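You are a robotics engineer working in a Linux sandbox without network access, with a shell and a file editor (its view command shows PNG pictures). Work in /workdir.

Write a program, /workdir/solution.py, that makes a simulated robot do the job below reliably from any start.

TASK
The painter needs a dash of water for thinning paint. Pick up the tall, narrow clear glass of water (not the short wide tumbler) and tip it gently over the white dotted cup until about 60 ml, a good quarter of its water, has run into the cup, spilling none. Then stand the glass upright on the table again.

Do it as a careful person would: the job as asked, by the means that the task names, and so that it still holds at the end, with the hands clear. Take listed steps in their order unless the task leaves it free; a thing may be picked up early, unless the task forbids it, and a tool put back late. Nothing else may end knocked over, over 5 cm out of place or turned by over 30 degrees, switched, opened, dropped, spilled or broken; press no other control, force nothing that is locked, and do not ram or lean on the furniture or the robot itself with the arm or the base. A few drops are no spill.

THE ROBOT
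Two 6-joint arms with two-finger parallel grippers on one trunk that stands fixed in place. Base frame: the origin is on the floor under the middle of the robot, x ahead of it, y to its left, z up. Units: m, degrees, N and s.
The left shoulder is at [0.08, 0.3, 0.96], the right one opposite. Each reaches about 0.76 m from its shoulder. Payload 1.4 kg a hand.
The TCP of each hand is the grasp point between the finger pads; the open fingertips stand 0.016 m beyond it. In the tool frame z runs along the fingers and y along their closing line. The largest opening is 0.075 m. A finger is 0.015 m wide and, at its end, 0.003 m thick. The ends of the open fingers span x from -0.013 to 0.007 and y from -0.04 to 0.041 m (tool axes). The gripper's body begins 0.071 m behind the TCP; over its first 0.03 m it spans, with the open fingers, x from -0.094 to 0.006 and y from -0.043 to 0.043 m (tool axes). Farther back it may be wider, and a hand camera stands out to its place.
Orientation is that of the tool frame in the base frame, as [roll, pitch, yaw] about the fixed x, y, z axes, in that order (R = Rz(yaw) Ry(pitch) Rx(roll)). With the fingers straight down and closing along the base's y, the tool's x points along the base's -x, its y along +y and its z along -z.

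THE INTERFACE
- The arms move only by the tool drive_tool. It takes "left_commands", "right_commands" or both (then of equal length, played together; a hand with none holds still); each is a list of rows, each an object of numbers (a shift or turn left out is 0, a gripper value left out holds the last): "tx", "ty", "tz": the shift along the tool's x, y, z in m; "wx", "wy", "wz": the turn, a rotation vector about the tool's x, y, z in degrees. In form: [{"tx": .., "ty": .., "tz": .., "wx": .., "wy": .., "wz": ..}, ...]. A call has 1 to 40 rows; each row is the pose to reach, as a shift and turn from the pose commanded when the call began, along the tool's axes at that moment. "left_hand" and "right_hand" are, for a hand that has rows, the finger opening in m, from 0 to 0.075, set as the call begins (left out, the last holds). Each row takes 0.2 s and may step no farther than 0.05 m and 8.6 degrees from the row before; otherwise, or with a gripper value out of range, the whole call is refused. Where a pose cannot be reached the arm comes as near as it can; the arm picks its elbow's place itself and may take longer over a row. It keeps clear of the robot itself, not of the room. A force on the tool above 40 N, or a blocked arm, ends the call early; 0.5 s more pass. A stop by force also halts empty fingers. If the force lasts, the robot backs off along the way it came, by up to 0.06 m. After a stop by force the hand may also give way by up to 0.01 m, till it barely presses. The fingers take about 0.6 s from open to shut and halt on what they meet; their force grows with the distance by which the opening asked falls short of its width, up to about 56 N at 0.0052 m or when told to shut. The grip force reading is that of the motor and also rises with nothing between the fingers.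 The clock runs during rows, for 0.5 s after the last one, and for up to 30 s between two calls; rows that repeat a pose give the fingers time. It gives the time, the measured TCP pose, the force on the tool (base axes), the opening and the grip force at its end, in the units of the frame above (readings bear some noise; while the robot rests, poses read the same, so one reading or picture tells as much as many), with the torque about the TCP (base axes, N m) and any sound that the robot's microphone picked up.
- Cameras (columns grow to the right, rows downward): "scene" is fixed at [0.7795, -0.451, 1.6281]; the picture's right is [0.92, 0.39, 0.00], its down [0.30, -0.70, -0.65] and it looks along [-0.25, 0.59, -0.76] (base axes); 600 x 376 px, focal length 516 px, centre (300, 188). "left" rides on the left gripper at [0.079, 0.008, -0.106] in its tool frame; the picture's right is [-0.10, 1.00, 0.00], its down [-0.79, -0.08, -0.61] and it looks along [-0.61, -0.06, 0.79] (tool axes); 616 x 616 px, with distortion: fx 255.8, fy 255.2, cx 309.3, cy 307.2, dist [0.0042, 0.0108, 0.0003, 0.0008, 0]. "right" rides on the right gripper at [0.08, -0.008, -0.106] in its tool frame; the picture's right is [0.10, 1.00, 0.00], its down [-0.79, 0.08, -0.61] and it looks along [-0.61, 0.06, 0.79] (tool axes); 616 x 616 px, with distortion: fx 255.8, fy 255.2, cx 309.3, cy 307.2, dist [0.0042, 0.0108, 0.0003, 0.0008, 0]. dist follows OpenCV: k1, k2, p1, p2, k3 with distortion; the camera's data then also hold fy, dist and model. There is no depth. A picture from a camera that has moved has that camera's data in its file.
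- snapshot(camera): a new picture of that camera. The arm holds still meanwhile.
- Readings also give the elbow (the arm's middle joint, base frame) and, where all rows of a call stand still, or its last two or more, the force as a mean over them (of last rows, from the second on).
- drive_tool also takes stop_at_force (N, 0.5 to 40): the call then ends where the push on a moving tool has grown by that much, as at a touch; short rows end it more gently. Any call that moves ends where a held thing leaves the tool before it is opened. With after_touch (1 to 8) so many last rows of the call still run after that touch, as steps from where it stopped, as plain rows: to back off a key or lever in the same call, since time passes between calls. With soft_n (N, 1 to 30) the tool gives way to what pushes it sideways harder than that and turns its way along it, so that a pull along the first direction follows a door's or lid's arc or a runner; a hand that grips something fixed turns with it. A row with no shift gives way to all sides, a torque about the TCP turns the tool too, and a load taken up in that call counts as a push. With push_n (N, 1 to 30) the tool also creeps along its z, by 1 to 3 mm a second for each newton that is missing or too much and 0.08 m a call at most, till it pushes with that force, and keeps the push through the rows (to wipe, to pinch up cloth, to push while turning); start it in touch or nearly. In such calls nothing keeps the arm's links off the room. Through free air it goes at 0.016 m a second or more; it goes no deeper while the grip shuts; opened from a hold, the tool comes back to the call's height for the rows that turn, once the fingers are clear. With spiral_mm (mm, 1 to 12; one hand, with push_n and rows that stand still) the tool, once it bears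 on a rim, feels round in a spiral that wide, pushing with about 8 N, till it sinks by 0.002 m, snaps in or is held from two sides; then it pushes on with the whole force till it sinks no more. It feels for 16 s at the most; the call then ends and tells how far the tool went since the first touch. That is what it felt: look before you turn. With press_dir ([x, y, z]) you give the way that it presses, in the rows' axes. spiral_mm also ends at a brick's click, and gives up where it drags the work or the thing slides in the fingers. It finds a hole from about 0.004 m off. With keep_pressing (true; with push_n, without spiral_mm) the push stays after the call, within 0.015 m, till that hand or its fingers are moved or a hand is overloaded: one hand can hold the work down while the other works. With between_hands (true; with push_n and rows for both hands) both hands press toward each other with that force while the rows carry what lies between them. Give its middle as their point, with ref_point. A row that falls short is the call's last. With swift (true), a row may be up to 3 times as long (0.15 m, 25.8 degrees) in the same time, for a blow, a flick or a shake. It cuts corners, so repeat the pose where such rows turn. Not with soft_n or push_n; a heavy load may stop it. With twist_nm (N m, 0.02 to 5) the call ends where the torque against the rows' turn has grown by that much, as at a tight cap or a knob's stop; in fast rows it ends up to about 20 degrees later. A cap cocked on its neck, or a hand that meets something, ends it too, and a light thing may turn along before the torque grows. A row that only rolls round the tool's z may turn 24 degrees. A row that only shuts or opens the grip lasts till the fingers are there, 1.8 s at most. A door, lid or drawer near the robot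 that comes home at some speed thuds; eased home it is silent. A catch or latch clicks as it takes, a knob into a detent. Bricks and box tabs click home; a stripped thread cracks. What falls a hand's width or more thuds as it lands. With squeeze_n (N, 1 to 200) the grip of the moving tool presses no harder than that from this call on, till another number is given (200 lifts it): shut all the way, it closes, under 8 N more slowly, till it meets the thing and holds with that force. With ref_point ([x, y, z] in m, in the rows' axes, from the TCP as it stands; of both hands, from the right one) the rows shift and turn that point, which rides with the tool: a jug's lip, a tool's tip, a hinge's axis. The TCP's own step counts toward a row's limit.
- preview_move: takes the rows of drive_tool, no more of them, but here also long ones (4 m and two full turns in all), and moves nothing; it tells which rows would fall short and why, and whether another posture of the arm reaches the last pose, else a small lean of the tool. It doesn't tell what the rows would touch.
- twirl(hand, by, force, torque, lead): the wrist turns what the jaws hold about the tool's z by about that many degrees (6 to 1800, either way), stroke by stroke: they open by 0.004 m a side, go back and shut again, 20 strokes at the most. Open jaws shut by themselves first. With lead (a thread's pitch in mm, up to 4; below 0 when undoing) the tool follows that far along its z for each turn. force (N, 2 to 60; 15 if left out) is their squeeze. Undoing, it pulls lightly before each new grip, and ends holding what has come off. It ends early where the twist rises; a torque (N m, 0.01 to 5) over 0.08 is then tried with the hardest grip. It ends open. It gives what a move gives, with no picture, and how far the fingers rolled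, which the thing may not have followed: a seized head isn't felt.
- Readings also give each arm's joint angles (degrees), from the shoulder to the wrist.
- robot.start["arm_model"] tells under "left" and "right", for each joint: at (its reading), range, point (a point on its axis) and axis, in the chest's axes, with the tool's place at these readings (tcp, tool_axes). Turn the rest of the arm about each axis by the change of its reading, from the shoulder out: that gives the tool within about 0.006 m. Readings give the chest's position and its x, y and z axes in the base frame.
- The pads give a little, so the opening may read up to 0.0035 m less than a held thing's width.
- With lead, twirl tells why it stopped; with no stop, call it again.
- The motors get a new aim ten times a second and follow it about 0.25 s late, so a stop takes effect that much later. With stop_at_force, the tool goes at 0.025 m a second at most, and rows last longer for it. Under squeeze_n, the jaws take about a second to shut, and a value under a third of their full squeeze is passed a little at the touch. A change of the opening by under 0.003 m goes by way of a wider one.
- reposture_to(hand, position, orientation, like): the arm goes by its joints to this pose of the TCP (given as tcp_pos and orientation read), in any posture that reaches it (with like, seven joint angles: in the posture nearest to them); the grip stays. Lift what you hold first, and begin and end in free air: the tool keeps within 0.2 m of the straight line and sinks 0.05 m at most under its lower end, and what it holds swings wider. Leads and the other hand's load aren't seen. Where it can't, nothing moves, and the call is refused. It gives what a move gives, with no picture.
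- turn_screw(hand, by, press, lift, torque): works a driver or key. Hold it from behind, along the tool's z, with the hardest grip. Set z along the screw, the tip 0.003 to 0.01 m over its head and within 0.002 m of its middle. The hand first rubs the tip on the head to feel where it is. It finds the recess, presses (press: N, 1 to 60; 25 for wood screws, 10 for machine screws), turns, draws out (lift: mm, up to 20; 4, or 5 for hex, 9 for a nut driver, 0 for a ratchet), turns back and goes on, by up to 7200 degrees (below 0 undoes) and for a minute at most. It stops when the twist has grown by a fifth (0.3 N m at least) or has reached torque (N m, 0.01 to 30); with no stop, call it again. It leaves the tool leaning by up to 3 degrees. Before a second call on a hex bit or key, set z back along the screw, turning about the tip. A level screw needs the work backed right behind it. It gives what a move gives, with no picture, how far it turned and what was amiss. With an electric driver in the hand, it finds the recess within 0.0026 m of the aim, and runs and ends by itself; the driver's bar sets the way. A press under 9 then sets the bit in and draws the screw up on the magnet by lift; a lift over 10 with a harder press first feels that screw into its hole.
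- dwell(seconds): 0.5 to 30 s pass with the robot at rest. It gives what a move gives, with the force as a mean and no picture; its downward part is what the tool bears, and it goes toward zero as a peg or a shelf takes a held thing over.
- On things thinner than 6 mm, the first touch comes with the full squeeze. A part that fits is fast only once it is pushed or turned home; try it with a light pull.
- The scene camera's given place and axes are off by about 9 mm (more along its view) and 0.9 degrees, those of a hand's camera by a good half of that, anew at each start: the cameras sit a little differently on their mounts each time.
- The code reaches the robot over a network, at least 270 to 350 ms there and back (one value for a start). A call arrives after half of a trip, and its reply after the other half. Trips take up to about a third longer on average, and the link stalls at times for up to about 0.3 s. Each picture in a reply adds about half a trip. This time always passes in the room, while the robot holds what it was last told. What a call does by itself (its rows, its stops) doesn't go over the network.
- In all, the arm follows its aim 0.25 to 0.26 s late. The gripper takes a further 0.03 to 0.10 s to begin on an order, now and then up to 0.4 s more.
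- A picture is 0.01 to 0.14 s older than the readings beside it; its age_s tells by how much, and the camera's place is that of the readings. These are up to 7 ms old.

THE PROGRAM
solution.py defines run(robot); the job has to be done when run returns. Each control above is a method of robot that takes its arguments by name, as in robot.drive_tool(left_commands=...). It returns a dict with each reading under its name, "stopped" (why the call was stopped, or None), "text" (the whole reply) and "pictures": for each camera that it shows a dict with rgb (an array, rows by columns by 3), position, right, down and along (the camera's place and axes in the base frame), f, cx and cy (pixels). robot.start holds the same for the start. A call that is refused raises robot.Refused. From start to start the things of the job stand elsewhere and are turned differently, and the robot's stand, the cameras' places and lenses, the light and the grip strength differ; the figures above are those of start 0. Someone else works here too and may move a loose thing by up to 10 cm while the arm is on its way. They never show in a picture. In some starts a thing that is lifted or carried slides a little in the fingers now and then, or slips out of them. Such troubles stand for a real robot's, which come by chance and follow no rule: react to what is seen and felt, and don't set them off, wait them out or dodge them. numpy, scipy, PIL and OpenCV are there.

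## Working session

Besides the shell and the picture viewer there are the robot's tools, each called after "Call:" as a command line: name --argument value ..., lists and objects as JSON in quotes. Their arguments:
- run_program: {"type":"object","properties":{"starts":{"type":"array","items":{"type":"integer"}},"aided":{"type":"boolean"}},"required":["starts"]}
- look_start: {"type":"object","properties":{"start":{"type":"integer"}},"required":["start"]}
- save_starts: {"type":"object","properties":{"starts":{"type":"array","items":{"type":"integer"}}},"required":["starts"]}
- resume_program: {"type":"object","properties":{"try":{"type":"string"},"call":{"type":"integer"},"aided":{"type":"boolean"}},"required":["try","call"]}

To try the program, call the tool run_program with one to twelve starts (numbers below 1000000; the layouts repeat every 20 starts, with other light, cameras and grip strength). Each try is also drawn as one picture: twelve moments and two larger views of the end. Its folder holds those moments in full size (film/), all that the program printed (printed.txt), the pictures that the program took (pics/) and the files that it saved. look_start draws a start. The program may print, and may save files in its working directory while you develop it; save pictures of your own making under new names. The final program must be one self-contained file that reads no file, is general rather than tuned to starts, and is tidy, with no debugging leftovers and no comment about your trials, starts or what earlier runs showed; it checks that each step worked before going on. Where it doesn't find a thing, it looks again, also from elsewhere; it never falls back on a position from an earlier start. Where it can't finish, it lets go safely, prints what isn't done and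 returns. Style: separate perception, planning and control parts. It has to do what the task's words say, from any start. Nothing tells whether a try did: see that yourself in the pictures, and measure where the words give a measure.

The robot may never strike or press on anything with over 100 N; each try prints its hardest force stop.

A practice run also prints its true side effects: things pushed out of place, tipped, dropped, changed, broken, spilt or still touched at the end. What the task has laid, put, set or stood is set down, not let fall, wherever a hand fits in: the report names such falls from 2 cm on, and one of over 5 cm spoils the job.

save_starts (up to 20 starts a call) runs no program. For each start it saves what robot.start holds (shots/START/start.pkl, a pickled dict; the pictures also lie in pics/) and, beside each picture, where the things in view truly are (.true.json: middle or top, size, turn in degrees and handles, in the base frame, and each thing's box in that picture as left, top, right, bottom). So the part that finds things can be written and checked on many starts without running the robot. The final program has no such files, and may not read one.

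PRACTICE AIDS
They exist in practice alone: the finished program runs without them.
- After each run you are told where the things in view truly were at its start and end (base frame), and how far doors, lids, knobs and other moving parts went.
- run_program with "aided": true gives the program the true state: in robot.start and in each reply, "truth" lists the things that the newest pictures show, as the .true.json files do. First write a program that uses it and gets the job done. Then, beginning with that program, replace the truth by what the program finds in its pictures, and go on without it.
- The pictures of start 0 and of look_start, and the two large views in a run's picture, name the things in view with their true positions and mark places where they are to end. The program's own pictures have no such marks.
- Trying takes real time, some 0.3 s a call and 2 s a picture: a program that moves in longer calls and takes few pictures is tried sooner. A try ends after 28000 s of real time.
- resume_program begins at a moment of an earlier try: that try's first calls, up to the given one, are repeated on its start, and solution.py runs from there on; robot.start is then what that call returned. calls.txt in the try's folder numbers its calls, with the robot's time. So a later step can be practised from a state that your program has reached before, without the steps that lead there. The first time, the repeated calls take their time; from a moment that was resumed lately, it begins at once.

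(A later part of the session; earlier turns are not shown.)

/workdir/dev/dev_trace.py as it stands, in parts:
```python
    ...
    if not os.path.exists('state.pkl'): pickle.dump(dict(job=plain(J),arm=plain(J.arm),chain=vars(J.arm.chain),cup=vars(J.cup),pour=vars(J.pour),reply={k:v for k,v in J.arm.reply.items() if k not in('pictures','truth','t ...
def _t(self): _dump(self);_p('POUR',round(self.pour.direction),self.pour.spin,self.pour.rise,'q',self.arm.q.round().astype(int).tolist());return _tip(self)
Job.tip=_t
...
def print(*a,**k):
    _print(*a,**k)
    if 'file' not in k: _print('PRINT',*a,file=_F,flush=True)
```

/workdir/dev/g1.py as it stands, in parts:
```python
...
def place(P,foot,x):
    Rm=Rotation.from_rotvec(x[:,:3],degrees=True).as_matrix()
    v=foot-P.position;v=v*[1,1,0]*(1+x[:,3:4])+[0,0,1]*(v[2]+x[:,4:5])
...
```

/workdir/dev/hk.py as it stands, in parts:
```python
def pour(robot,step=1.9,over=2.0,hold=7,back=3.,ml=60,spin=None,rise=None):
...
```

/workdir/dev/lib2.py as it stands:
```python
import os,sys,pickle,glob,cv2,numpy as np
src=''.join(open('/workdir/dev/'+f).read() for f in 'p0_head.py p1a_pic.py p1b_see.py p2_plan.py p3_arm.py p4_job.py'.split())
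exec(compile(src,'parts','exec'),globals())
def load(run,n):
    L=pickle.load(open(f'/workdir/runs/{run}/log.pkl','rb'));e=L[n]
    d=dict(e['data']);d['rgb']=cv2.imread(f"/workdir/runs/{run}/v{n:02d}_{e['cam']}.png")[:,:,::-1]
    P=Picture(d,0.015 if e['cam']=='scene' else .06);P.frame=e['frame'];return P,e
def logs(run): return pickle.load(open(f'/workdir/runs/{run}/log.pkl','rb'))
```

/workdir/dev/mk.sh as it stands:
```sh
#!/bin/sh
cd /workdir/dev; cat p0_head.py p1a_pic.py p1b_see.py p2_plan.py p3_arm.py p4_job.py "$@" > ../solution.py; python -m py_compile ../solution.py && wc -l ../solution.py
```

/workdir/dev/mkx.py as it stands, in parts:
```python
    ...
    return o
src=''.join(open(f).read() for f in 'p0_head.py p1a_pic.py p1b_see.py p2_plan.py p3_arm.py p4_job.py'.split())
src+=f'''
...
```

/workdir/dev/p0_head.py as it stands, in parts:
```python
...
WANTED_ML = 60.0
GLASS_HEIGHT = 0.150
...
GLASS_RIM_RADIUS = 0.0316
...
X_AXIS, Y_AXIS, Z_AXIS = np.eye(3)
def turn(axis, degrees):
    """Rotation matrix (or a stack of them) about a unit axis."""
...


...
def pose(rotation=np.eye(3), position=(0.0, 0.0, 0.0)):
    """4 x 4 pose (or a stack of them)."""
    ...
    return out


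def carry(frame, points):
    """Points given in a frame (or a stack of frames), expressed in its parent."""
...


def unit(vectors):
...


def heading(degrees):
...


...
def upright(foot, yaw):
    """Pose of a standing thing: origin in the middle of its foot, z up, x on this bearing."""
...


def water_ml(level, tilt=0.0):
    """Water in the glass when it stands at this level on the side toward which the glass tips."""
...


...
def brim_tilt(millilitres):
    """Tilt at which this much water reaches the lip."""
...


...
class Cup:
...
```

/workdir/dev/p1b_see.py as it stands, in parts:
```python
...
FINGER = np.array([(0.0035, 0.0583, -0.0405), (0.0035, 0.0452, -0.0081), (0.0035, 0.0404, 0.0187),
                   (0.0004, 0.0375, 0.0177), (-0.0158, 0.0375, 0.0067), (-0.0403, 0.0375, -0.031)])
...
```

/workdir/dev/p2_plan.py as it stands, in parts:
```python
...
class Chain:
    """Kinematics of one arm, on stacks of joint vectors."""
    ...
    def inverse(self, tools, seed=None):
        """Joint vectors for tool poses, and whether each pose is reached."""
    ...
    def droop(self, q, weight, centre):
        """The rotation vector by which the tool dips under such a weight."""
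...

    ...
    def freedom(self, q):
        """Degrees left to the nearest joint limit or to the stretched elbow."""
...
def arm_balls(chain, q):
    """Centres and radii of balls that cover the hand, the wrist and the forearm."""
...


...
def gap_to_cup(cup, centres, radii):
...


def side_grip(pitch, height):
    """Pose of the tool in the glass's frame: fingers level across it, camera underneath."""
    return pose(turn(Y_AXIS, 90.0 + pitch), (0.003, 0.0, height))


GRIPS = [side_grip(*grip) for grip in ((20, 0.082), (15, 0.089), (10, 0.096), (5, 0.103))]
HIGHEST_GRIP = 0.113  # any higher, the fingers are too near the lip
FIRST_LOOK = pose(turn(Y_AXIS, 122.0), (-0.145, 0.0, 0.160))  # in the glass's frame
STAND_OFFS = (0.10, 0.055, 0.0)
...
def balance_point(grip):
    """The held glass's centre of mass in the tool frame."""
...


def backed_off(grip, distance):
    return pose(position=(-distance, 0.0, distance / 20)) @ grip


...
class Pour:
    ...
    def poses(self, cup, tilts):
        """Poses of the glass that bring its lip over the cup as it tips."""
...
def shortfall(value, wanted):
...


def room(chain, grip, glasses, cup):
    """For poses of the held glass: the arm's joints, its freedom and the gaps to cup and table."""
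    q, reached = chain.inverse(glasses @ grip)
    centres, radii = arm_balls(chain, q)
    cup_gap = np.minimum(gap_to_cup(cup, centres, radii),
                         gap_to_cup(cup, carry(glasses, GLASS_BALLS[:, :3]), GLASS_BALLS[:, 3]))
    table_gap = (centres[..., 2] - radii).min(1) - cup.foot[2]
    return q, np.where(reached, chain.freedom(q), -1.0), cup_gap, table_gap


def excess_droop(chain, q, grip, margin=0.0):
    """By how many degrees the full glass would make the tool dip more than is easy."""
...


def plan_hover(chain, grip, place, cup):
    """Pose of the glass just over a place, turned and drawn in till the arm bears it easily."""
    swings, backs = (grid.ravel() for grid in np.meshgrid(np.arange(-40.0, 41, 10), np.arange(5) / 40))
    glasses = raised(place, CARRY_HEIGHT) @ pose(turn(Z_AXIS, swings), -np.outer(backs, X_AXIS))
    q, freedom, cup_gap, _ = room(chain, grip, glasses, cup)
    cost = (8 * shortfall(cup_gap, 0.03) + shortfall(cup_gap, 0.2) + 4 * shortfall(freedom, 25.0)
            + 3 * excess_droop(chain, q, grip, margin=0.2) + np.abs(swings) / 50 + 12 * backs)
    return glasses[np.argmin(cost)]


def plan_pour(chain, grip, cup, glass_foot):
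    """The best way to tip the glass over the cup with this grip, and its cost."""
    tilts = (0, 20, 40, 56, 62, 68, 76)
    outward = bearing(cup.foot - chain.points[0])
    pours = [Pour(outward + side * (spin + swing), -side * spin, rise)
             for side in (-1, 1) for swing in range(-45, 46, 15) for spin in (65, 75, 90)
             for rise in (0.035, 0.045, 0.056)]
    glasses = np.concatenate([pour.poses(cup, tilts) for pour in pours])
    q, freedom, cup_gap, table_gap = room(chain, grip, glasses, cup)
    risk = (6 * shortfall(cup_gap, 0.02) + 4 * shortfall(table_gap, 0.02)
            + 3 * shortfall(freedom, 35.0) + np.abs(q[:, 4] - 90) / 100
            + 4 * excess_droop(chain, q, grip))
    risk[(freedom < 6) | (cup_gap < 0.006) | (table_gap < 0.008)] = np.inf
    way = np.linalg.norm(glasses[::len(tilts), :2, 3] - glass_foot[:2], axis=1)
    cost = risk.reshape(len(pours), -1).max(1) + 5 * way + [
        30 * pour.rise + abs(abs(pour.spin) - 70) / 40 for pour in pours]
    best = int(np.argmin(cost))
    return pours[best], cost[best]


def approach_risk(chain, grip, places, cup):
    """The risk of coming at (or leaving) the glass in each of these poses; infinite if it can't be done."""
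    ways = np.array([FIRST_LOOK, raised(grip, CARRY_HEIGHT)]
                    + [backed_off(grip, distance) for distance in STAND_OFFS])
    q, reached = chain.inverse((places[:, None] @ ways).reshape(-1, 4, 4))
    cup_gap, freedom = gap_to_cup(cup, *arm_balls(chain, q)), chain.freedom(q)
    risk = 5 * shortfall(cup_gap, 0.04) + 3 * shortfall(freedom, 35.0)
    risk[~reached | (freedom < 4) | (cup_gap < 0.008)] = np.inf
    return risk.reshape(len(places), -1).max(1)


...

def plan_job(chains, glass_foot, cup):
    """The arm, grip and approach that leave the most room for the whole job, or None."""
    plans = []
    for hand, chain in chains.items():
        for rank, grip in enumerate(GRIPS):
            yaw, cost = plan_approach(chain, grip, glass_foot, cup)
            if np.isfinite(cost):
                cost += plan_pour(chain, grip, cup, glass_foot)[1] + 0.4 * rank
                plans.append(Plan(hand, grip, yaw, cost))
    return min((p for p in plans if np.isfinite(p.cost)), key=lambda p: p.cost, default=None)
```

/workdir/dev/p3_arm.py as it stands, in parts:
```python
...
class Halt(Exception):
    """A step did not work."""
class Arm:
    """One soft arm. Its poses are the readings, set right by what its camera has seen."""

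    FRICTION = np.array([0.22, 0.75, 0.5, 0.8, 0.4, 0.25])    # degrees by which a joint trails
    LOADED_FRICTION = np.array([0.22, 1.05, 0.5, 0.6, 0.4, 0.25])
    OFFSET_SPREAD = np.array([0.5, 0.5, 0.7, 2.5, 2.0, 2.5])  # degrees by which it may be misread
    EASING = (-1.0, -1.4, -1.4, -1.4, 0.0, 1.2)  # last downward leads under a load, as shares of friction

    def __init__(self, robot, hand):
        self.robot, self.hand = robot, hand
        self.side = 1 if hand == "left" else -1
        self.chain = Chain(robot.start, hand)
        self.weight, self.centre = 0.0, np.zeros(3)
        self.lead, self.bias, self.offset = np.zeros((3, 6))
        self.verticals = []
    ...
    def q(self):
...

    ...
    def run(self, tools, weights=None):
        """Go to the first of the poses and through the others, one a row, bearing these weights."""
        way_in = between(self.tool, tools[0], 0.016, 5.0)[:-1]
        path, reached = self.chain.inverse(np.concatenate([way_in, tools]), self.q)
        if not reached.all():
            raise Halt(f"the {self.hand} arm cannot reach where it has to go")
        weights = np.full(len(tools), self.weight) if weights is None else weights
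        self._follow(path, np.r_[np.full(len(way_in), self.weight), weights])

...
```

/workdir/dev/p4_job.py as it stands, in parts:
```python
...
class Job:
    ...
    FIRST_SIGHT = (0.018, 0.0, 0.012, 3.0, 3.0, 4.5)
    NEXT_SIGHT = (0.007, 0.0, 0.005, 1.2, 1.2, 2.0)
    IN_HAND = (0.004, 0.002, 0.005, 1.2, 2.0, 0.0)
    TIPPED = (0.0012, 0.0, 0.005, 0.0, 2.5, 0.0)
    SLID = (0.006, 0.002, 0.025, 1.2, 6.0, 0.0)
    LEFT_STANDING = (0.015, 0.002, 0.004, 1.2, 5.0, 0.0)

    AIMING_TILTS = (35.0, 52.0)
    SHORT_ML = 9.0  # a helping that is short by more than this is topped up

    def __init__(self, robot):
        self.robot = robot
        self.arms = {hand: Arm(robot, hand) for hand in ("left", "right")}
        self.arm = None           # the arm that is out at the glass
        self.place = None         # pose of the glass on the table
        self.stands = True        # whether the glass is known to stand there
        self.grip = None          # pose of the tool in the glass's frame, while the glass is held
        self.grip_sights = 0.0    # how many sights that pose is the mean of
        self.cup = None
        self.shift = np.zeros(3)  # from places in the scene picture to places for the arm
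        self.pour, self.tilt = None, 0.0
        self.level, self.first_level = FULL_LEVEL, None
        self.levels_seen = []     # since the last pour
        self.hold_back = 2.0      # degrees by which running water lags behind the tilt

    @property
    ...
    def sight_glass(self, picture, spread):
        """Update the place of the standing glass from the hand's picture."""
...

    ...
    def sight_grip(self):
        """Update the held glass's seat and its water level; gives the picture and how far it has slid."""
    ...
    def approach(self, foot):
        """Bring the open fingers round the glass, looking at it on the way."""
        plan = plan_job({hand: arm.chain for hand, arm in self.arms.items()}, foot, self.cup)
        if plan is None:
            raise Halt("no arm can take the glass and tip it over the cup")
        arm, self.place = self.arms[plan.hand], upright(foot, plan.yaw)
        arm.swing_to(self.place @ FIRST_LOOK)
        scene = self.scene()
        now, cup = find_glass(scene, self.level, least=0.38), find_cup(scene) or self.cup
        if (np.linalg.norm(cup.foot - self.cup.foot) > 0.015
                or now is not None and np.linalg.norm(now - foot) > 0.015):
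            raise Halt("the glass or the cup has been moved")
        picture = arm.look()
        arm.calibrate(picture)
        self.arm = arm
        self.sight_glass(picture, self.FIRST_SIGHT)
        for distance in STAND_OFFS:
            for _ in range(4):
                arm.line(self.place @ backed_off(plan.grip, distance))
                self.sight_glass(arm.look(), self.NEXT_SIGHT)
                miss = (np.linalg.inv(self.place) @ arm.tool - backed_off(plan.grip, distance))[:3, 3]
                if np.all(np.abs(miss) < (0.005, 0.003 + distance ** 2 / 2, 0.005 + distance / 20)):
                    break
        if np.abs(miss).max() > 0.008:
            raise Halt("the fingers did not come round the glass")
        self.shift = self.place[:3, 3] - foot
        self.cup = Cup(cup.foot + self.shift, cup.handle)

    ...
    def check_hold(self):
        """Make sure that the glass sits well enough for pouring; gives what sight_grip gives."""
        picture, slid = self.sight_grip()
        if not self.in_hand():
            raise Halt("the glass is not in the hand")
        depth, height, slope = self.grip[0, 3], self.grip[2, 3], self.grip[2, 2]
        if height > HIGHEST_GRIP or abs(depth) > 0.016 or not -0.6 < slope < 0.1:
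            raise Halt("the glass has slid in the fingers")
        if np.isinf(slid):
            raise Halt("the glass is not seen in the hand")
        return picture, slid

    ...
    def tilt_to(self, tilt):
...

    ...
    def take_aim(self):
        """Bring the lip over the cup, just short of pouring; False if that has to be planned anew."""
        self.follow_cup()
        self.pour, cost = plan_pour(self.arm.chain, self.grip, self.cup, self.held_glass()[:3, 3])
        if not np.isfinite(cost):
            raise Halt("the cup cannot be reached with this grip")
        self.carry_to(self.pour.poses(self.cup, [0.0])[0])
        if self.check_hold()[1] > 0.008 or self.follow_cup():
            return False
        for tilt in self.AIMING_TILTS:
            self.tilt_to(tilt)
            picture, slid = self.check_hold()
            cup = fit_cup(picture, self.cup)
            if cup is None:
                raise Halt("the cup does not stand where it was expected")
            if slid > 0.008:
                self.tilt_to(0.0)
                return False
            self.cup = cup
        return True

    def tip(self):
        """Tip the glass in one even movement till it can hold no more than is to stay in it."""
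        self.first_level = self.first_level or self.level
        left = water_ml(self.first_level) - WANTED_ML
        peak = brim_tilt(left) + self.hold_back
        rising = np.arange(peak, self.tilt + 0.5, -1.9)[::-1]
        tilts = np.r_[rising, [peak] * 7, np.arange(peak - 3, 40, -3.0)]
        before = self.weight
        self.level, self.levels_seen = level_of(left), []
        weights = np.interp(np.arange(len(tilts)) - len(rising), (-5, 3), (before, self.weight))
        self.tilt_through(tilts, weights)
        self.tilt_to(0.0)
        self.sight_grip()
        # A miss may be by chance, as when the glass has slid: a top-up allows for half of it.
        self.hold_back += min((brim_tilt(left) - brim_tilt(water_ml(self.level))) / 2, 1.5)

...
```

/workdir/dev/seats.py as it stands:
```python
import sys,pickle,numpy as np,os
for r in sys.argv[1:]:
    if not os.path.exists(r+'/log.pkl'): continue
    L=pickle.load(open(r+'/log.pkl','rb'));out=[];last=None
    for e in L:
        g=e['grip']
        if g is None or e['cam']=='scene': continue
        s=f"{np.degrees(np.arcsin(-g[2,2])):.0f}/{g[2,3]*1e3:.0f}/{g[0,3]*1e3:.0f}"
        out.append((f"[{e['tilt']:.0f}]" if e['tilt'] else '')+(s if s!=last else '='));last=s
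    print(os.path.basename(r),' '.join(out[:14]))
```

```bash
cd /workdir/dev; for f in p2_plan p3_arm p4_job; do cp $f.py ${f}_v2.bak; done; python - <<'E'
s=open('p2_plan.py').read()
s=s.replace('''    return pose(turn(Y_AXIS, 90.0 + pitch), (0.003, 0.0, height))
''','''    return pose(turn(Y_AXIS, 90.0 + pitch), (0.001, 0.0, height))
''')
s=s.replace('''HIGHEST_GRIP = 0.113  # any higher, the fingers are too near the lip
''','''HIGHEST_GRIP = 0.113      # any higher, the glass has slid down
LEAST_STREAM_GAP = 0.027  # any nearer, a small slide would bring a finger into the stream
''')
s=s.replace('''def backed_off(grip, distance):''','''def stream_gap(grip, spin):
    """How far from the slanting upper edge of the fingers the water leaves the glass."""
    lip = GLASS_RIM_RADIUS * heading(-spin) + GLASS_HEIGHT * Z_AXIS
    corner, edge = FINGER[-2], unit(FINGER[-1] - FINGER[-2])
    return (carry(np.linalg.inv(grip), lip[None])[0] - corner) @ np.cross(Y_AXIS, edge)


def backed_off(grip, distance):''')
s=s.replace('''def room(chain, grip, glasses, cup):''','''def strain(freedom):
    """The cost of nearing a joint limit or the stretched elbow, where small errors grow large."""
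    return 3 * shortfall(freedom, 35.0) + 8 * shortfall(freedom, 25.0)


def room(chain, grip, glasses, cup):''')
s=s.replace("+ 4 * shortfall(freedom, 25.0)\n","+ strain(freedom)\n")
s=s.replace('''for spin in (65, 75, 90)
''','''for spin in (50, 60, 70)
''')
s=s.replace('''            + 3 * shortfall(freedom, 35.0) + np.abs(q[:, 4] - 90) / 100
            + 4 * excess_droop(chain, q, grip))
    risk[(freedom < 6) | (cup_gap < 0.006) | (table_gap < 0.008)] = np.inf
    way = np.linalg.norm(glasses[::len(tilts), :2, 3] - glass_foot[:2], axis=1)
    cost = risk.reshape(len(pours), -1).max(1) + 5 * way + [
        30 * pour.rise + abs(abs(pour.spin) - 70) / 40 for pour in pours]
''','''            + strain(freedom) + np.abs(q[:, 4] - 90) / 100 + 4 * excess_droop(chain, q, grip))
    risk[(freedom < 10) | (cup_gap < 0.006) | (table_gap < 0.008)] = np.inf
    way = np.linalg.norm(glasses[::len(tilts), :2, 3] - glass_foot[:2], axis=1)
    gaps = np.array([stream_gap(grip, pour.spin) for pour in pours])
    cost = (risk.reshape(len(pours), -1).max(1) + 5 * way + 12 * shortfall(gaps, 0.037)
            + [30 * pour.rise - abs(pour.spin) / 30 for pour in pours])
    cost[gaps < LEAST_STREAM_GAP] = np.inf
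''')
s=s.replace('''    risk = 5 * shortfall(cup_gap, 0.04) + 3 * shortfall(freedom, 35.0)
    risk[~reached | (freedom < 4) | (cup_gap < 0.008)] = np.inf''','''    risk = 6 * shortfall(cup_gap, 0.05) + strain(freedom)
    risk[~reached | (freedom < 10) | (cup_gap < 0.008)] = np.inf''')
s=s.replace('''def plan_job(chains, glass_foot, cup):
    """The arm, grip and approach that leave the most room for the whole job, or None."""''','''def plan_job(chains, glass_foot, cup, failed=()):
    """The arm, grip and approach that leave the most room for the whole job, or None.

    Plans like those that have failed count as worse.
    """''')
s=s.replace('''                plans.append(Plan''','''                cost += sum(0.5 + (plan.grip is grip) for plan in failed if plan.hand == hand)
                plans.append(Plan''')
open('p2_plan.py','w').write(s)
E
cat > ad3.py <<'E'
exec(open('/workdir/dev/lib2.py').read())
L=pickle.load(open('lay.pkl','rb'))
from multiprocessing import Pool
def show(n):
    s,foot,cf,h=L[n%20];cup=Cup(cf,h);chains={h:Chain(s,h) for h in('left','right')}
    if n>=20:
        r=np.random.default_rng(n);d=np.r_[r.normal(0,.01,2),0];foot=foot+d;cup=Cup(cf+d,r.uniform(0,360))
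    p=plan_job(chains,foot,cup);ch=chains[p.hand];place=upright(foot,p.yaw)
    hov=plan_hover(ch,p.grip,place,cup);pour,cost=plan_pour(ch,p.grip,cup,foot)
    G=np.concatenate([[hov],pour.poses(cup,(0,35,52,71))]);q,fr,cg,tg=room(ch,p.grip,G,cup)
    ways=place@np.array([FIRST_LOOK]+[backed_off(p.grip,d) for d in STAND_OFFS]);qa=ch.inverse(ways)[0]
    return f"{n%20:2d} {p.hand[0]}{np.degrees(np.arcsin(-p.grip[2,2])):.0f} c{p.cost:.1f} appr free {ch.freedom(qa).min():.0f} gap {gap_to_cup(cup,*arm_balls(ch,qa)).min()*1e3:.0f} | droop {np.linalg.norm(ch.droop(q,5.04,balance_point(p.grip)),axis=1).max():.1f} spin {pour.spin} sg {stream_gap(p.grip,pour.spin)*1e3:.0f} rise {pour.rise} free {fr.min():.0f} gap {cg.min()*1e3:.0f} q3 {q[-1,3]:.0f} q4 {q[1,4]:.0f} {q[-1,4]:.0f}"
ns=eval(sys.argv[1]) if len(sys.argv)>1 else range(20)
with Pool(2) as P: print('\n'.join(P.map(show,ns)))
E
OMP_NUM_THREADS=1 python ad3.py;  OMP_NUM_THREADS=1 python ad3.py "range(20,200,20)"
```

```text
 0 r15 c3.6 appr free 35 gap 79 | droop 9.7 spin -60 sg 35 rise 0.045 free 23 gap 18 q3 15 q4 58 108
 1 l20 c4.2 appr free 37 gap 21 | droop 9.1 spin -50 sg 39 rise 0.045 free 37 gap 24 q3 3 q4 141 76
 2 l20 c1.2 appr free 33 gap 143 | droop 9.0 spin -50 sg 39 rise 0.045 free 39 gap 24 q3 2 q4 130 63
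 3 l20 c1.2 appr free 43 gap 123 | droop 8.9 spin -50 sg 39 rise 0.045 free 44 gap 24 q3 4 q4 129 63
 4 l20 c0.8 appr free 35 gap 94 | droop 9.1 spin -50 sg 39 rise 0.045 free 52 gap 24 q3 10 q4 126 63
 5 l20 c1.4 appr free 32 gap 42 | droop 9.2 spin -50 sg 39 rise 0.045 free 36 gap 24 q3 2 q4 142 76
 6 l20 c4.2 appr free 47 gap 23 | droop 9.3 spin -50 sg 39 rise 0.045 free 37 gap 24 q3 6 q4 141 76
 7 l20 c0.7 appr free 35 gap 93 | droop 9.1 spin -50 sg 39 rise 0.045 free 35 gap 24 q3 0 q4 143 76
 8 l20 c1.5 appr free 40 gap 49 | droop 9.1 spin -50 sg 39 rise 0.045 free 35 gap 24 q3 -1 q4 143 76
 9 l20 c1.0 appr free 40 gap 78 | droop 9.3 spin -50 sg 39 rise 0.045 free 43 gap 24 q3 4 q4 129 63
10 l20 c0.9 appr free 34 gap 65 | droop 9.2 spin -50 sg 39 rise 0.045 free 33 gap 24 q3 12 q4 139 76
11 r20 c1.0 appr free 33 gap 51 | droop 8.7 spin -50 sg 39 rise 0.045 free 49 gap 24 q3 21 q4 57 116
12 l20 c0.9 appr free 39 gap 49 | droop 9.2 spin -50 sg 39 rise 0.045 free 36 gap 24 q3 1 q4 142 76
13 l20 c1.0 appr free 51 gap 62 | droop 9.0 spin -50 sg 39 rise 0.045 free 38 gap 23 q3 9 q4 140 76
14 r20 c0.4 appr free 46 gap 52 | droop 9.1 spin -50 sg 39 rise 0.045 free 40 gap 24 q3 17 q4 42 104
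15 r20 c0.7 appr free 33 gap 102 | droop 9.4 spin -50 sg 39 rise 0.045 free 38 gap 24 q3 26 q4 58 116
16 r20 c0.4 appr free 44 gap 74 | droop 9.0 spin -50 sg 39 rise 0.045 free 37 gap 24 q3 21 q4 42 104
17 r20 c0.7 appr free 38 gap 58 | droop 8.9 spin -50 sg 39 rise 0.045 free 48 gap 24 q3 21 q4 57 116
18 l10 c3.3 appr free 30 gap 67 | droop 8.9 spin -50 sg 36 rise 0.045 free 30 gap 19 q3 -5 q4 148 87
19 l20 c1.2 appr free 44 gap 104 | droop 9.0 spin -50 sg 39 rise 0.045 free 45 gap 24 q3 5 q4 129 63
 0 l10 c3.6 appr free 27 gap 45 | droop 9.0 spin -50 sg 36 rise 0.045 free 32 gap 19 q3 -1 q4 146 87
 0 r20 c1.8 appr free 38 gap 76 | droop 9.3 spin -60 sg 36 rise 0.045 free 28 gap 21 q3 15 q4 59 113
 0 r15 c2.5 appr free 42 gap 79 | droop 9.7 spin -60 sg 35 rise 0.056 free 30 gap 27 q3 12 q4 58 108
 0 r10 c4.8 appr free 35 gap 79 | droop 10.1 spin -60 sg 33 rise 0.045 free 27 gap 16 q3 10 q4 57 103
 0 r15 c2.6 appr free 41 gap 79 | droop 9.7 spin -60 sg 35 rise 0.056 free 28 gap 27 q3 14 q4 58 108
 0 l10 c3.6 appr free 28 gap 45 | droop 9.0 spin -50 sg 36 rise 0.045 free 32 gap 19 q3 -1 q4 146 87
 0 r20 c4.2 appr free 30 gap 68 | droop 9.9 spin -70 sg 32 rise 0.045 free 24 gap 17 q3 6 q4 77 124
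 0 r15 c2.6 appr free 42 gap 80 | droop 9.7 spin -60 sg 35 rise 0.056 free 29 gap 27 q3 13 q4 58 108
 0 r15 c3.4 appr free 34 gap 78 | droop 9.7 spin -60 sg 35 rise 0.045 free 24 gap 18 q3 14 q4 58 108
```

```bash
cd /workdir/dev; python - <<'E'
s=open('p2_plan.py').read()
s=s.replace("LEAST_STREAM_GAP = 0.027","LEAST_STREAM_GAP = 0.029")
s=s.replace("12 * shortfall(gaps, 0.037)","14 * shortfall(gaps, 0.0355)").replace("abs(pour.spin) / 30","abs(pour.spin) / 15")
s=s.replace("(freedom < 10)","(freedom < 14)")
s=s.replace("+ [30 * pour.rise - abs(pour.spin) / 15 for pour in pours])","+ [30 * pour.rise + (70 - abs(pour.spin)) / 15 for pour in pours])")
open('p2_plan.py','w').write(s)

s=open('p3_arm.py').read()
s=s.replace('''        if not reached.all():
            raise''','''        least = min(self.LEAST_FREEDOM, self.chain.freedom(self.q[None])[0] - 2)
        if not reached.all() or self.chain.freedom(path).min() < least:
            raise''')
s=s.replace('''    EASING = (''','''    LEAST_FREEDOM = 10.0  # nearer to a limit or to the stretched elbow, the arm strays
    EASING = (''')
open('p3_arm.py','w').write(s)

s=open('p4_job.py').read()
s=s.replace('''        self.hold_back = 2.0      # degrees by which running water lags behind the tilt
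''','''        self.tilt_error = 0.0     # degrees by which a pour has shown the tilt to be overrated
        self.failed = []          # plans with which the fingers did not get round the glass
''')
s=s.replace('''    SHORT_ML = 9.0  # a helping''','''    WATER_LAG = ((10.0, 60.0), (1.4, 2.0))  # by helping: degrees that the water lags behind the tilt
    SHORT_ML = 9.0  # a helping''')
s=s.replace('''        plan = plan_job({hand: arm.chain for hand, arm in self.arms.items()}, foot, self.cup)
''','''        plan = plan_job({hand: arm.chain for hand, arm in self.arms.items()}, foot, self.cup, self.failed)
''')
s=s.replace('''        self.arm = arm
        self.sight_glass(picture, self.FIRST_SIGHT)
''','''        self.arm = arm
        self.failed.append(plan)  # until it has worked
        self.sight_glass(picture, self.FIRST_SIGHT)
''')
s=s.replace('''        self.shift = self.place[:3, 3] - foot
''','''        self.failed.pop()
        self.shift = self.place[:3, 3] - foot
''')
s=s.replace('''raise Halt("the cup cannot be reached with this grip")''','''raise Halt("there is no safe way to pour with this grip")''')
s=s.replace('''            if slid > 0.008:
                self.tilt_to(0.0)''','''            if slid > 0.008 or stream_gap(self.grip, self.pour.spin) < LEAST_STREAM_GAP:
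                self.tilt_to(0.0)''')
s=s.replace('''        peak = brim_tilt(left) + self.hold_back
''','''        peak = brim_tilt(left) + np.interp(WANTED_ML - self.poured, *self.WATER_LAG) + self.tilt_error
''')
s=s.replace('''        self.sight_grip()
        # A miss may be by chance, as when the glass has slid: a top-up allows for half of it.
        self.hold_back += min((brim_tilt(left) - brim_tilt(water_ml(self.level))) / 2, 1.5)
''','''        if self.sight_grip()[1] < 0.002:  # if the glass has slid, a miss tells nothing of the arm
            self.tilt_error += min(0.7 * (brim_tilt(left) - brim_tilt(water_ml(self.level))), 1.5)
''')
open('p4_job.py','w').write(s)
E
OMP_NUM_THREADS=1 python ad3.py;  OMP_NUM_THREADS=1 python ad3.py "range(20,200,20)"
```

```text
 0 r15 c5.8 appr free 35 gap 79 | droop 9.7 spin -60 sg 35 rise 0.045 free 23 gap 18 q3 15 q4 58 108
 1 l20 c6.7 appr free 37 gap 21 | droop 9.2 spin -60 sg 36 rise 0.056 free 37 gap 29 q3 -13 q4 141 82
 2 l20 c3.8 appr free 33 gap 143 | droop 9.0 spin -60 sg 36 rise 0.056 free 45 gap 29 q3 -17 q4 130 66
 3 l20 c3.7 appr free 43 gap 123 | droop 8.9 spin -60 sg 36 rise 0.056 free 49 gap 29 q3 -15 q4 129 66
 4 l20 c3.3 appr free 35 gap 94 | droop 9.1 spin -60 sg 36 rise 0.056 free 52 gap 28 q3 -10 q4 126 66
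 5 l20 c4.0 appr free 32 gap 42 | droop 9.2 spin -60 sg 36 rise 0.056 free 49 gap 29 q3 -10 q4 126 66
 6 l20 c6.7 appr free 47 gap 23 | droop 9.3 spin -60 sg 36 rise 0.056 free 38 gap 29 q3 -11 q4 140 82
 7 l20 c3.2 appr free 35 gap 93 | droop 9.1 spin -60 sg 36 rise 0.056 free 51 gap 29 q3 -12 q4 127 66
 8 l20 c4.0 appr free 40 gap 49 | droop 9.1 spin -60 sg 36 rise 0.056 free 36 gap 29 q3 -17 q4 142 82
 9 l20 c3.5 appr free 40 gap 78 | droop 9.3 spin -60 sg 36 rise 0.056 free 49 gap 29 q3 -15 q4 129 66
10 l20 c3.5 appr free 34 gap 65 | droop 9.4 spin -60 sg 36 rise 0.056 free 33 gap 29 q3 -6 q4 138 82
11 r20 c3.6 appr free 33 gap 51 | droop 9.3 spin -60 sg 36 rise 0.056 free 49 gap 29 q3 12 q4 75 127
12 l20 c3.4 appr free 39 gap 49 | droop 9.2 spin -60 sg 36 rise 0.056 free 37 gap 29 q3 -15 q4 141 82
13 r20 c3.4 appr free 31 gap 73 | droop 9.3 spin -60 sg 36 rise 0.056 free 46 gap 29 q3 8 q4 58 113
14 r20 c3.0 appr free 46 gap 52 | droop 9.1 spin -60 sg 36 rise 0.056 free 43 gap 29 q3 3 q4 58 113
15 r20 c3.3 appr free 33 gap 102 | droop 9.4 spin -60 sg 36 rise 0.056 free 52 gap 29 q3 4 q4 58 113
16 r20 c2.9 appr free 44 gap 74 | droop 9.1 spin -60 sg 36 rise 0.056 free 48 gap 29 q3 7 q4 58 113
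17 r20 c3.3 appr free 38 gap 58 | droop 9.3 spin -60 sg 36 rise 0.056 free 51 gap 29 q3 12 q4 75 127
18 l10 c5.9 appr free 30 gap 67 | droop 8.9 spin -50 sg 36 rise 0.045 free 30 gap 19 q3 -5 q4 148 87
19 l20 c3.7 appr free 44 gap 104 | droop 9.0 spin -60 sg 36 rise 0.056 free 50 gap 29 q3 -14 q4 128 66
 0 l10 c6.2 appr free 27 gap 45 | droop 9.0 spin -50 sg 36 rise 0.045 free 32 gap 19 q3 -1 q4 146 87
 0 r20 c4.1 appr free 38 gap 76 | droop 9.3 spin -60 sg 36 rise 0.045 free 28 gap 21 q3 15 q4 59 113
 0 r15 c4.7 appr free 42 gap 79 | droop 9.7 spin -60 sg 35 rise 0.056 free 30 gap 27 q3 12 q4 58 108
 0 r15 c7.1 appr free 30 gap 78 | droop 10.2 spin -70 sg 31 rise 0.045 free 31 gap 16 q3 -0 q4 77 119
 0 r15 c4.8 appr free 41 gap 79 | droop 9.7 spin -60 sg 35 rise 0.056 free 28 gap 27 q3 14 q4 58 108
 0 r15 c6.2 appr free 36 gap 80 | droop 9.7 spin -60 sg 35 rise 0.045 free 23 gap 18 q3 15 q4 58 108
 0 r20 c6.3 appr free 30 gap 68 | droop 9.9 spin -70 sg 32 rise 0.045 free 24 gap 17 q3 6 q4 77 124
 0 r15 c4.8 appr free 42 gap 80 | droop 9.7 spin -60 sg 35 rise 0.056 free 29 gap 27 q3 13 q4 58 108
 0 r15 c5.6 appr free 34 gap 78 | droop 9.7 spin -60 sg 35 rise 0.045 free 24 gap 18 q3 14 q4 58 108
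```

```bash
cd /workdir/dev; python - <<'E'
s=open('dev_trace.py').read()
s=s.replace("self.pour.rise,'q'","self.pour.rise,'sg',round(stream_gap(self.grip,self.pour.spin)*1e3),'terr',round(self.tilt_error,2),'q'")
open('dev_trace.py','w').write(s)
E
./mk.sh dev_trace.py
cat > sum.sh <<'E'
#!/bin/sh
for d in "$@"; do echo "== $(basename $d) $(grep plan_job $d/trace.txt | awk '{printf "%s/%s ",$3,$4}') maxgap $(grep -E '^  move' $d/trace.txt | awk '$6+0>0 && $10>m {m=$10} END {print m}')"
grep -E "TILT|POUR|water_level|PRINT" $d/trace.txt | awk '/TILT/{for(i=1;i<=NF;i++) if($i=="est") printf "[%s/%s] ",$(i+1),$(i+3)} /POUR/{printf "POUR(s%s r%s sg%s e%s) ",$3,$4,$6,$8} /water_level/{printf "%s ",$3} /PRINT/{$1="";printf "|%s| ",$0} END {print ""}'; python seats.py $d | cut -d' ' -f2- ; done
E
chmod +x sum.sh
```

```text
1347 ../solution.py
```

Call:
run_program --starts '[2000,2002,2003,2009,1018,1016]' --aided true

```text
start 2000: the program ran to its end; ended at 124 s after 39 calls; force stops 0; side effects: none; picture: runs/043_start2000/film.png
truly, at the start (base frame, m): tall glass middle [0.728, -0.018, 0.835], turned -131.0 degrees; dotted coffee cup middle [0.614, 0.138, 0.798], turned -88.0 degrees; painting table top [0.87, 0.2, 0.76], turned -90.0 degrees; title card middle [0.725, -0.375, 0.762], its own corners [[0.685, -0.313, 0.76], [0.689, -0.44, 0.76], [0.765, -0.437, 0.76], [0.761, -0.31, 0.76]], 100% lying open; eraser middle [0.75, -0.27, 0.766], turned -164.0 degrees; daisy sketch card middle [0.74, -0.185, 0.762], its own corners [[0.691, -0.144, 0.76], [0.684, -0.217, 0.76], [0.789, -0.226, 0.76], [0.795, -0.153, 0.76]], 100% lying open; plum paint marker middle [0.794, 0.263, 0.767], turned -125.0 degrees; ink pad middle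 [0.76, -0.525, 0.768], turned -90.0 degrees; white paint marker middle [0.808, 0.249, 0.768], turned -155.0 degrees; plum marker cap middle [0.813, 0.307, 0.769], turned -126.0 degrees; blank watercolour card middle [0.75, 0.535, 0.761], its own corners [[0.695, 0.568, 0.76], [0.7, 0.495, 0.76], [0.805, 0.502, 0.76], [0.8, 0.576, 0.76]], 100% lying open
truly, at the end (base frame, m): tall glass middle [0.574, 0.02, 0.835], turned -124.0 degrees; dotted coffee cup middle [0.614, 0.138, 0.798], turned -88.0 degrees; daisy sketch card middle [0.74, -0.185, 0.762], its own corners [[0.691, -0.144, 0.76], [0.684, -0.217, 0.76], [0.789, -0.226, 0.76], [0.795, -0.153, 0.76]], 100% lying open; paper test strip middle [0.812, 0.019, 0.761], its own corners [[0.799, 0.098, 0.76], [0.804, -0.06, 0.76], [0.826, -0.059, 0.76], [0.82, 0.098, 0.76]], 100% lying open; plum paint marker middle [0.794, 0.263, 0.767], turned -125.0 degrees
About 61 ml have left the glass.

start 2002: the program ran to its end; ended at 186 s after 56 calls; force stops 0; side effects: none; picture: runs/043_start2002/film.png
truly, at the start (base frame, m): tall glass middle [0.518, -0.053, 0.835], turned 69.0 degrees; dotted coffee cup middle [0.543, 0.248, 0.798], turned -85.0 degrees; painting table top [0.82, 0.25, 0.76], turned -90.0 degrees; title card middle [0.675, -0.325, 0.762], its own corners [[0.635, -0.263, 0.76], [0.639, -0.39, 0.76], [0.715, -0.387, 0.76], [0.711, -0.26, 0.76]], 100% lying open; eraser middle [0.7, -0.22, 0.766], turned -164.0 degrees; daisy sketch card middle [0.69, -0.135, 0.762], its own corners [[0.641, -0.094, 0.76], [0.634, -0.167, 0.76], [0.739, -0.176, 0.76], [0.745, -0.103, 0.76]], 100% lying open; ink pad middle [0.71, -0.475, 0.768], turned -90.0 degrees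; plum paint marker middle [0.744, 0.313, 0.767], turned -125.0 degrees; white paint marker middle [0.758, 0.299, 0.768], turned -155.0 degrees; plum marker cap middle [0.763, 0.357, 0.769], turned -126.0 degrees; white marker cap middle [0.775, 0.344, 0.769], turned -155.0 degrees; stained backing sheet middle [0.776, 0.28, 0.76], its own corners [[0.666, 0.385, 0.76], [0.644, 0.205, 0.761], [0.887, 0.175, 0.761], [0.909, 0.356, 0.76]], 100% lying open; drawing pencil middle [0.79, -0.28, 0.764], turned -78.0 degrees; pink marker cap middle [0.778, 0.211, 0.768], turned 147.0 degrees; dark blue marker cap middle [0.792, 0.428, 0.767], turned -37.0 degrees; blank watercolour card middle [0.7, 0.585, 0.761], its own corners [[0.645, 0.618, 0.76], [0.65, 0.545, 0.76], [0.755, 0.552, 0.76], [0.75, 0.626, 0.76]], 100% lying open
truly, at the end (base frame, m): tall glass middle [0.513, -0.056, 0.835], turned 86.0 degrees; dotted coffee cup middle [0.543, 0.248, 0.798], turned -85.0 degrees; painting table top [0.82, 0.25, 0.76], turned -90.0 degrees; daisy sketch card middle [0.69, -0.135, 0.762], its own corners [[0.641, -0.094, 0.76], [0.634, -0.167, 0.76], [0.739, -0.176, 0.76], [0.745, -0.103, 0.76]], 100% lying open; paper test strip middle [0.762, 0.069, 0.761], its own corners [[0.749, 0.148, 0.76], [0.754, -0.01, 0.76], [0.776, -0.009, 0.76], [0.77, 0.148, 0.76]], 100% lying open; eraser middle [0.7, -0.22, 0.766], turned -164.0 degrees; pink marker cap middle [0.778, 0.211, 0.768], turned 147.0 degrees; title card middle [0.675, -0.325, 0.762], its own corners [[0.635, -0.263, 0.76], [0.639, -0.39, 0.76], [0.715, -0.387, 0.76], [0.711, -0.26, 0.76]], 100% lying open; pink paint marker middle [0.806, 0.161, 0.766], turned -110.0 degrees
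Trouble: the glass has slid in the fingers.
About 63 ml have left the glass.

start 2003: the program ran to its end; ended at 119 s after 35 calls; force stops 0; side effects: none; picture: runs/043_start2003/film.png
truly, at the start (base frame, m): tall glass middle [0.526, -0.151, 0.835], turned -123.0 degrees; dotted coffee cup middle [0.543, 0.15, 0.798], turned -105.0 degrees; painting table top [0.82, 0.2, 0.76], turned -90.0 degrees; title card middle [0.675, -0.375, 0.762], its own corners [[0.635, -0.313, 0.76], [0.639, -0.44, 0.76], [0.715, -0.437, 0.76], [0.711, -0.31, 0.76]], 100% lying open; eraser middle [0.7, -0.27, 0.766], turned -164.0 degrees; daisy sketch card middle [0.69, -0.185, 0.762], its own corners [[0.641, -0.144, 0.76], [0.634, -0.217, 0.76], [0.739, -0.226, 0.76], [0.745, -0.153, 0.76]], 100% lying open; plum paint marker middle [0.744, 0.263, 0.767], turned -125.0 degrees; white paint marker middle [0.758, 0.249, 0.768], turned -155.0 degrees; plum marker cap middle [0.763, 0.307, 0.769], turned -126.0 degrees; ink pad middle [0.71, -0.525, 0.768], turned -90.0 degrees; white marker cap middle [0.775, 0.294, 0.769], turned -155.0 degrees; blank watercolour card middle [0.7, 0.535, 0.761], its own corners [[0.645, 0.568, 0.76], [0.65, 0.495, 0.76], [0.755, 0.502, 0.76], [0.75, 0.576, 0.76]], 100% lying open; stained backing sheet middle [0.776, 0.23, 0.76], its own corners [[0.666, 0.335, 0.76], [0.644, 0.155, 0.761], [0.887, 0.125, 0.761], [0.909, 0.306, 0.76]], 100% lying open; drawing pencil middle [0.79, -0.33, 0.764], turned -78.0 degrees; dark blue marker cap middle [0.792, 0.378, 0.767], turned -37.0 degrees; pink marker cap middle [0.778, 0.161, 0.768], turned 147.0 degrees
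truly, at the end (base frame, m): tall glass middle [0.525, -0.154, 0.835], turned -121.0 degrees; dotted coffee cup middle [0.543, 0.15, 0.798], turned -104.0 degrees; painting table top [0.82, 0.2, 0.76], turned -90.0 degrees; daisy sketch card middle [0.69, -0.185, 0.762], its own corners [[0.641, -0.144, 0.76], [0.634, -0.217, 0.76], [0.739, -0.226, 0.76], [0.745, -0.153, 0.76]], 100% lying open; paper test strip middle [0.762, 0.019, 0.761], its own corners [[0.749, 0.098, 0.76], [0.754, -0.06, 0.76], [0.776, -0.059, 0.76], [0.77, 0.098, 0.76]], 100% lying open; eraser middle [0.7, -0.27, 0.766], turned -164.0 degrees; title card middle [0.675, -0.375, 0.762], its own corners [[0.635, -0.313, 0.76], [0.639, -0.44, 0.76], [0.715, -0.437, 0.76], [0.711, -0.31, 0.76]], 100% lying open; pink marker cap middle [0.778, 0.161, 0.768], turned 147.0 degrees; pink paint marker middle [0.806, 0.111, 0.766], turned -110.0 degrees
About 62 ml have left the glass.

start 2009: the program ran to its end; ended at 158 s after 46 calls; force stops 0; side effects: none; picture: runs/043_start2009/film.png
truly, at the start (base frame, m): tall glass middle [0.556, -0.084, 0.835], turned -104.0 degrees; dotted coffee cup middle [0.542, 0.162, 0.798], turned 162.0 degrees; painting table top [0.77, 0.2, 0.76], turned -90.0 degrees; title card middle [0.625, -0.375, 0.762], its own corners [[0.585, -0.313, 0.76], [0.589, -0.44, 0.76], [0.665, -0.437, 0.76], [0.661, -0.31, 0.76]], 100% lying open; eraser middle [0.65, -0.27, 0.766], turned -164.0 degrees; daisy sketch card middle [0.64, -0.185, 0.762], its own corners [[0.591, -0.144, 0.76], [0.584, -0.217, 0.76], [0.689, -0.226, 0.76], [0.695, -0.153, 0.76]], 100% lying open; plum paint marker middle [0.694, 0.263, 0.767], turned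 -125.0 degrees; white paint marker middle [0.708, 0.249, 0.768], turned -155.0 degrees; plum marker cap middle [0.713, 0.307, 0.769], turned -126.0 degrees; white marker cap middle [0.725, 0.294, 0.769], turned -155.0 degrees; ink pad middle [0.66, -0.525, 0.768], turned -90.0 degrees; stained backing sheet middle [0.726, 0.23, 0.76], its own corners [[0.616, 0.335, 0.76], [0.594, 0.155, 0.761], [0.837, 0.125, 0.761], [0.859, 0.306, 0.76]], 100% lying open; drawing pencil middle [0.74, -0.33, 0.764], turned -78.0 degrees; blank watercolour card middle [0.65, 0.535, 0.761], its own corners [[0.595, 0.568, 0.76], [0.6, 0.495, 0.76], [0.705, 0.502, 0.76], [0.7, 0.576, 0.76]], 100% lying open; dark blue marker cap middle [0.742, 0.378, 0.767], turned -37.0 degrees; pink marker cap middle [0.728, 0.161, 0.768], turned 147.0 degrees
truly, at the end (base frame, m): tall glass middle [0.556, -0.084, 0.835], turned -104.0 degrees; dotted coffee cup middle [0.542, 0.162, 0.798], turned 162.0 degrees; painting table top [0.77, 0.2, 0.76], turned -90.0 degrees; paper test strip middle [0.712, 0.019, 0.761], its own corners [[0.699, 0.098, 0.76], [0.704, -0.06, 0.76], [0.726, -0.059, 0.76], [0.72, 0.098, 0.76]], 100% lying open; daisy sketch card middle [0.64, -0.185, 0.762], its own corners [[0.591, -0.144, 0.76], [0.584, -0.217, 0.76], [0.689, -0.226, 0.76], [0.695, -0.153, 0.76]], 100% lying open; pink marker cap middle [0.728, 0.161, 0.768], turned 147.0 degrees; pink paint marker middle [0.756, 0.111, 0.766], turned -110.0 degrees; eraser middle [0.65, -0.27, 0.766], turned -164.0 degrees; yellow paint marker middle [0.793, 0.056, 0.767], turned -123.0 degrees; plum paint marker middle [0.694, 0.263, 0.767], turned -125.0 degrees; orange paint marker middle [0.798, 0.006, 0.767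], turned -123.0 degrees; white paint marker middle [0.708, 0.249, 0.768], turned -155.0 degrees; title card middle [0.625, -0.375, 0.762], its own corners [[0.585, -0.313, 0.76], [0.589, -0.44, 0.76], [0.665, -0.437, 0.76], [0.661, -0.31, 0.76]], 100% lying open; stained backing sheet middle [0.726, 0.23, 0.76], its own corners [[0.616, 0.335, 0.76], [0.594, 0.155, 0.761], [0.837, 0.125, 0.761], [0.859, 0.306, 0.76]], 100% lying open; gold marker cap middle [0.802, -0.096, 0.768], turned -124.0 degrees; red paint marker middle [0.825, 0.075, 0.767], turned -126.0 degrees
About 62 ml have left the glass.

start 1018: the program ran to its end; ended at 129 s after 35 calls; force stops 0; side effects: none; picture: runs/043_start1018/film.png
truly, at the start (base frame, m): tall glass middle [0.747, 0.027, 0.835], turned -158.0 degrees; dotted coffee cup middle [0.596, 0.25, 0.798], turned -66.0 degrees; painting table top [0.87, 0.25, 0.76], turned -90.0 degrees; title card middle [0.725, -0.325, 0.762], its own corners [[0.685, -0.263, 0.76], [0.689, -0.39, 0.76], [0.765, -0.387, 0.76], [0.761, -0.26, 0.76]], 100% lying open; eraser middle [0.75, -0.22, 0.766], turned -164.0 degrees; daisy sketch card middle [0.74, -0.135, 0.762], its own corners [[0.691, -0.094, 0.76], [0.684, -0.167, 0.76], [0.789, -0.176, 0.76], [0.795, -0.103, 0.76]], 100% lying open; ink pad middle [0.76, -0.475, 0.768], turned -90.0 degrees; plum paint marker middle [0.794, 0.313, 0.767], turned -125.0 degrees; white paint marker middle [0.808, 0.299, 0.768], turned -155.0 degrees; white marker cap middle [0.825, 0.344, 0.769], turned -155.0 degrees; stained backing sheet middle [0.826, 0.28, 0.76], its own corners [[0.716, 0.385, 0.76], [0.694, 0.205, 0.761], [0.937, 0.175, 0.761], [0.959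, 0.356, 0.76]], 100% lying open
truly, at the end (base frame, m): tall glass middle [0.745, 0.024, 0.835], turned -154.0 degrees; dotted coffee cup middle [0.596, 0.25, 0.798], turned -66.0 degrees; paper test strip middle [0.812, 0.069, 0.761], its own corners [[0.799, 0.148, 0.76], [0.804, -0.01, 0.76], [0.826, -0.009, 0.76], [0.82, 0.148, 0.76]], 100% lying open; pink marker cap middle [0.828, 0.211, 0.768], turned 147.0 degrees; daisy sketch card middle [0.74, -0.135, 0.762], its own corners [[0.691, -0.094, 0.76], [0.684, -0.167, 0.76], [0.789, -0.176, 0.76], [0.795, -0.103, 0.76]], 100% lying open; pink paint marker middle [0.856, 0.161, 0.766], turned -110.0 degrees; yellow paint marker middle [0.893, 0.106, 0.767], turned -123.0 degrees; white paint marker middle [0.808, 0.299, 0.768], turned -155.0 degrees; orange paint marker middle [0.898, 0.056, 0.767], turned -123.0 degrees; plum paint marker middle [0.794, 0.313, 0.767], turned -125.0 degrees; stained backing sheet middle [0.826, 0.28, 0.76], its own corners [[0.716, 0.385, 0.76], [0.694, 0.205, 0.761], [0.937, 0.175, 0.761], [0.959, 0.356, 0.76]], 100% lying open; red paint marker middle [0.925, 0.125, 0.767], turned -126.0 degrees; orange marker cap middle [0.924, 0.097, 0.767], turned -123.0 degrees; gold marker cap middle [0.902, -0.046, 0.768], turned -124.0 degrees; yellow marker cap middle [0.92, 0.146, 0.767], turned -123.0 degrees; eraser middle [0.75, -0.22, 0.766], turned -164.0 degrees
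About 62 ml have left the glass.

start 1016: the program ran to its end; ended at 116 s after 35 calls; force stops 0; side effects: none; picture: runs/043_start1016/film.png
truly, at the start (base frame, m): tall glass middle [0.655, -0.025, 0.835], turned 23.0 degrees; dotted coffee cup middle [0.555, 0.129, 0.798], turned -150.0 degrees; painting table top [0.87, 0.2, 0.76], turned -90.0 degrees; eraser middle [0.75, -0.27, 0.766], turned -164.0 degrees; daisy sketch card middle [0.74, -0.185, 0.762], its own corners [[0.691, -0.144, 0.76], [0.684, -0.217, 0.76], [0.789, -0.226, 0.76], [0.795, -0.153, 0.76]], 100% lying open; plum paint marker middle [0.794, 0.263, 0.767], turned -125.0 degrees; white paint marker middle [0.808, 0.249, 0.768], turned -155.0 degrees; plum marker cap middle [0.813, 0.307, 0.769], turned -126.0 degrees; blank watercolour card middle [0.75, 0.535, 0.761], its own corners [[0.695, 0.568, 0.76], [0.7, 0.495, 0.76], [0.805, 0.502, 0.76], [0.8, 0.576, 0.76]], 100% lying open; white marker cap middle [0.825, 0.294, 0.769], turned -155.0 degrees
truly, at the end (base frame, m): tall glass middle [0.654, -0.022, 0.835], turned 24.0 degrees; dotted coffee cup middle [0.555, 0.129, 0.798], turned -150.0 degrees; painting table top [0.87, 0.2, 0.76], turned -90.0 degrees; daisy sketch card middle [0.74, -0.185, 0.762], its own corners [[0.691, -0.144, 0.76], [0.684, -0.217, 0.76], [0.789, -0.226, 0.76], [0.795, -0.153, 0.76]], 100% lying open; eraser middle [0.75, -0.27, 0.766], turned -164.0 degrees; paper test strip middle [0.812, 0.019, 0.761], its own corners [[0.799, 0.098, 0.76], [0.804, -0.06, 0.76], [0.826, -0.059, 0.76], [0.82, 0.098, 0.76]], 100% lying open; gold marker cap middle [0.902, -0.096, 0.768], turned -124.0 degrees; pink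 paint marker middle [0.856, 0.111, 0.766], turned -110.0 degrees; orange paint marker middle [0.898, 0.006, 0.767], turned -123.0 degrees; pink marker cap middle [0.828, 0.161, 0.768], turned 147.0 degrees; yellow paint marker middle [0.893, 0.056, 0.767], turned -123.0 degrees; drawing pencil middle [0.84, -0.33, 0.764], turned -78.0 degrees; gold metallic marker middle [0.928, -0.056, 0.767], turned -124.0 degrees
About 61 ml have left the glass.
```

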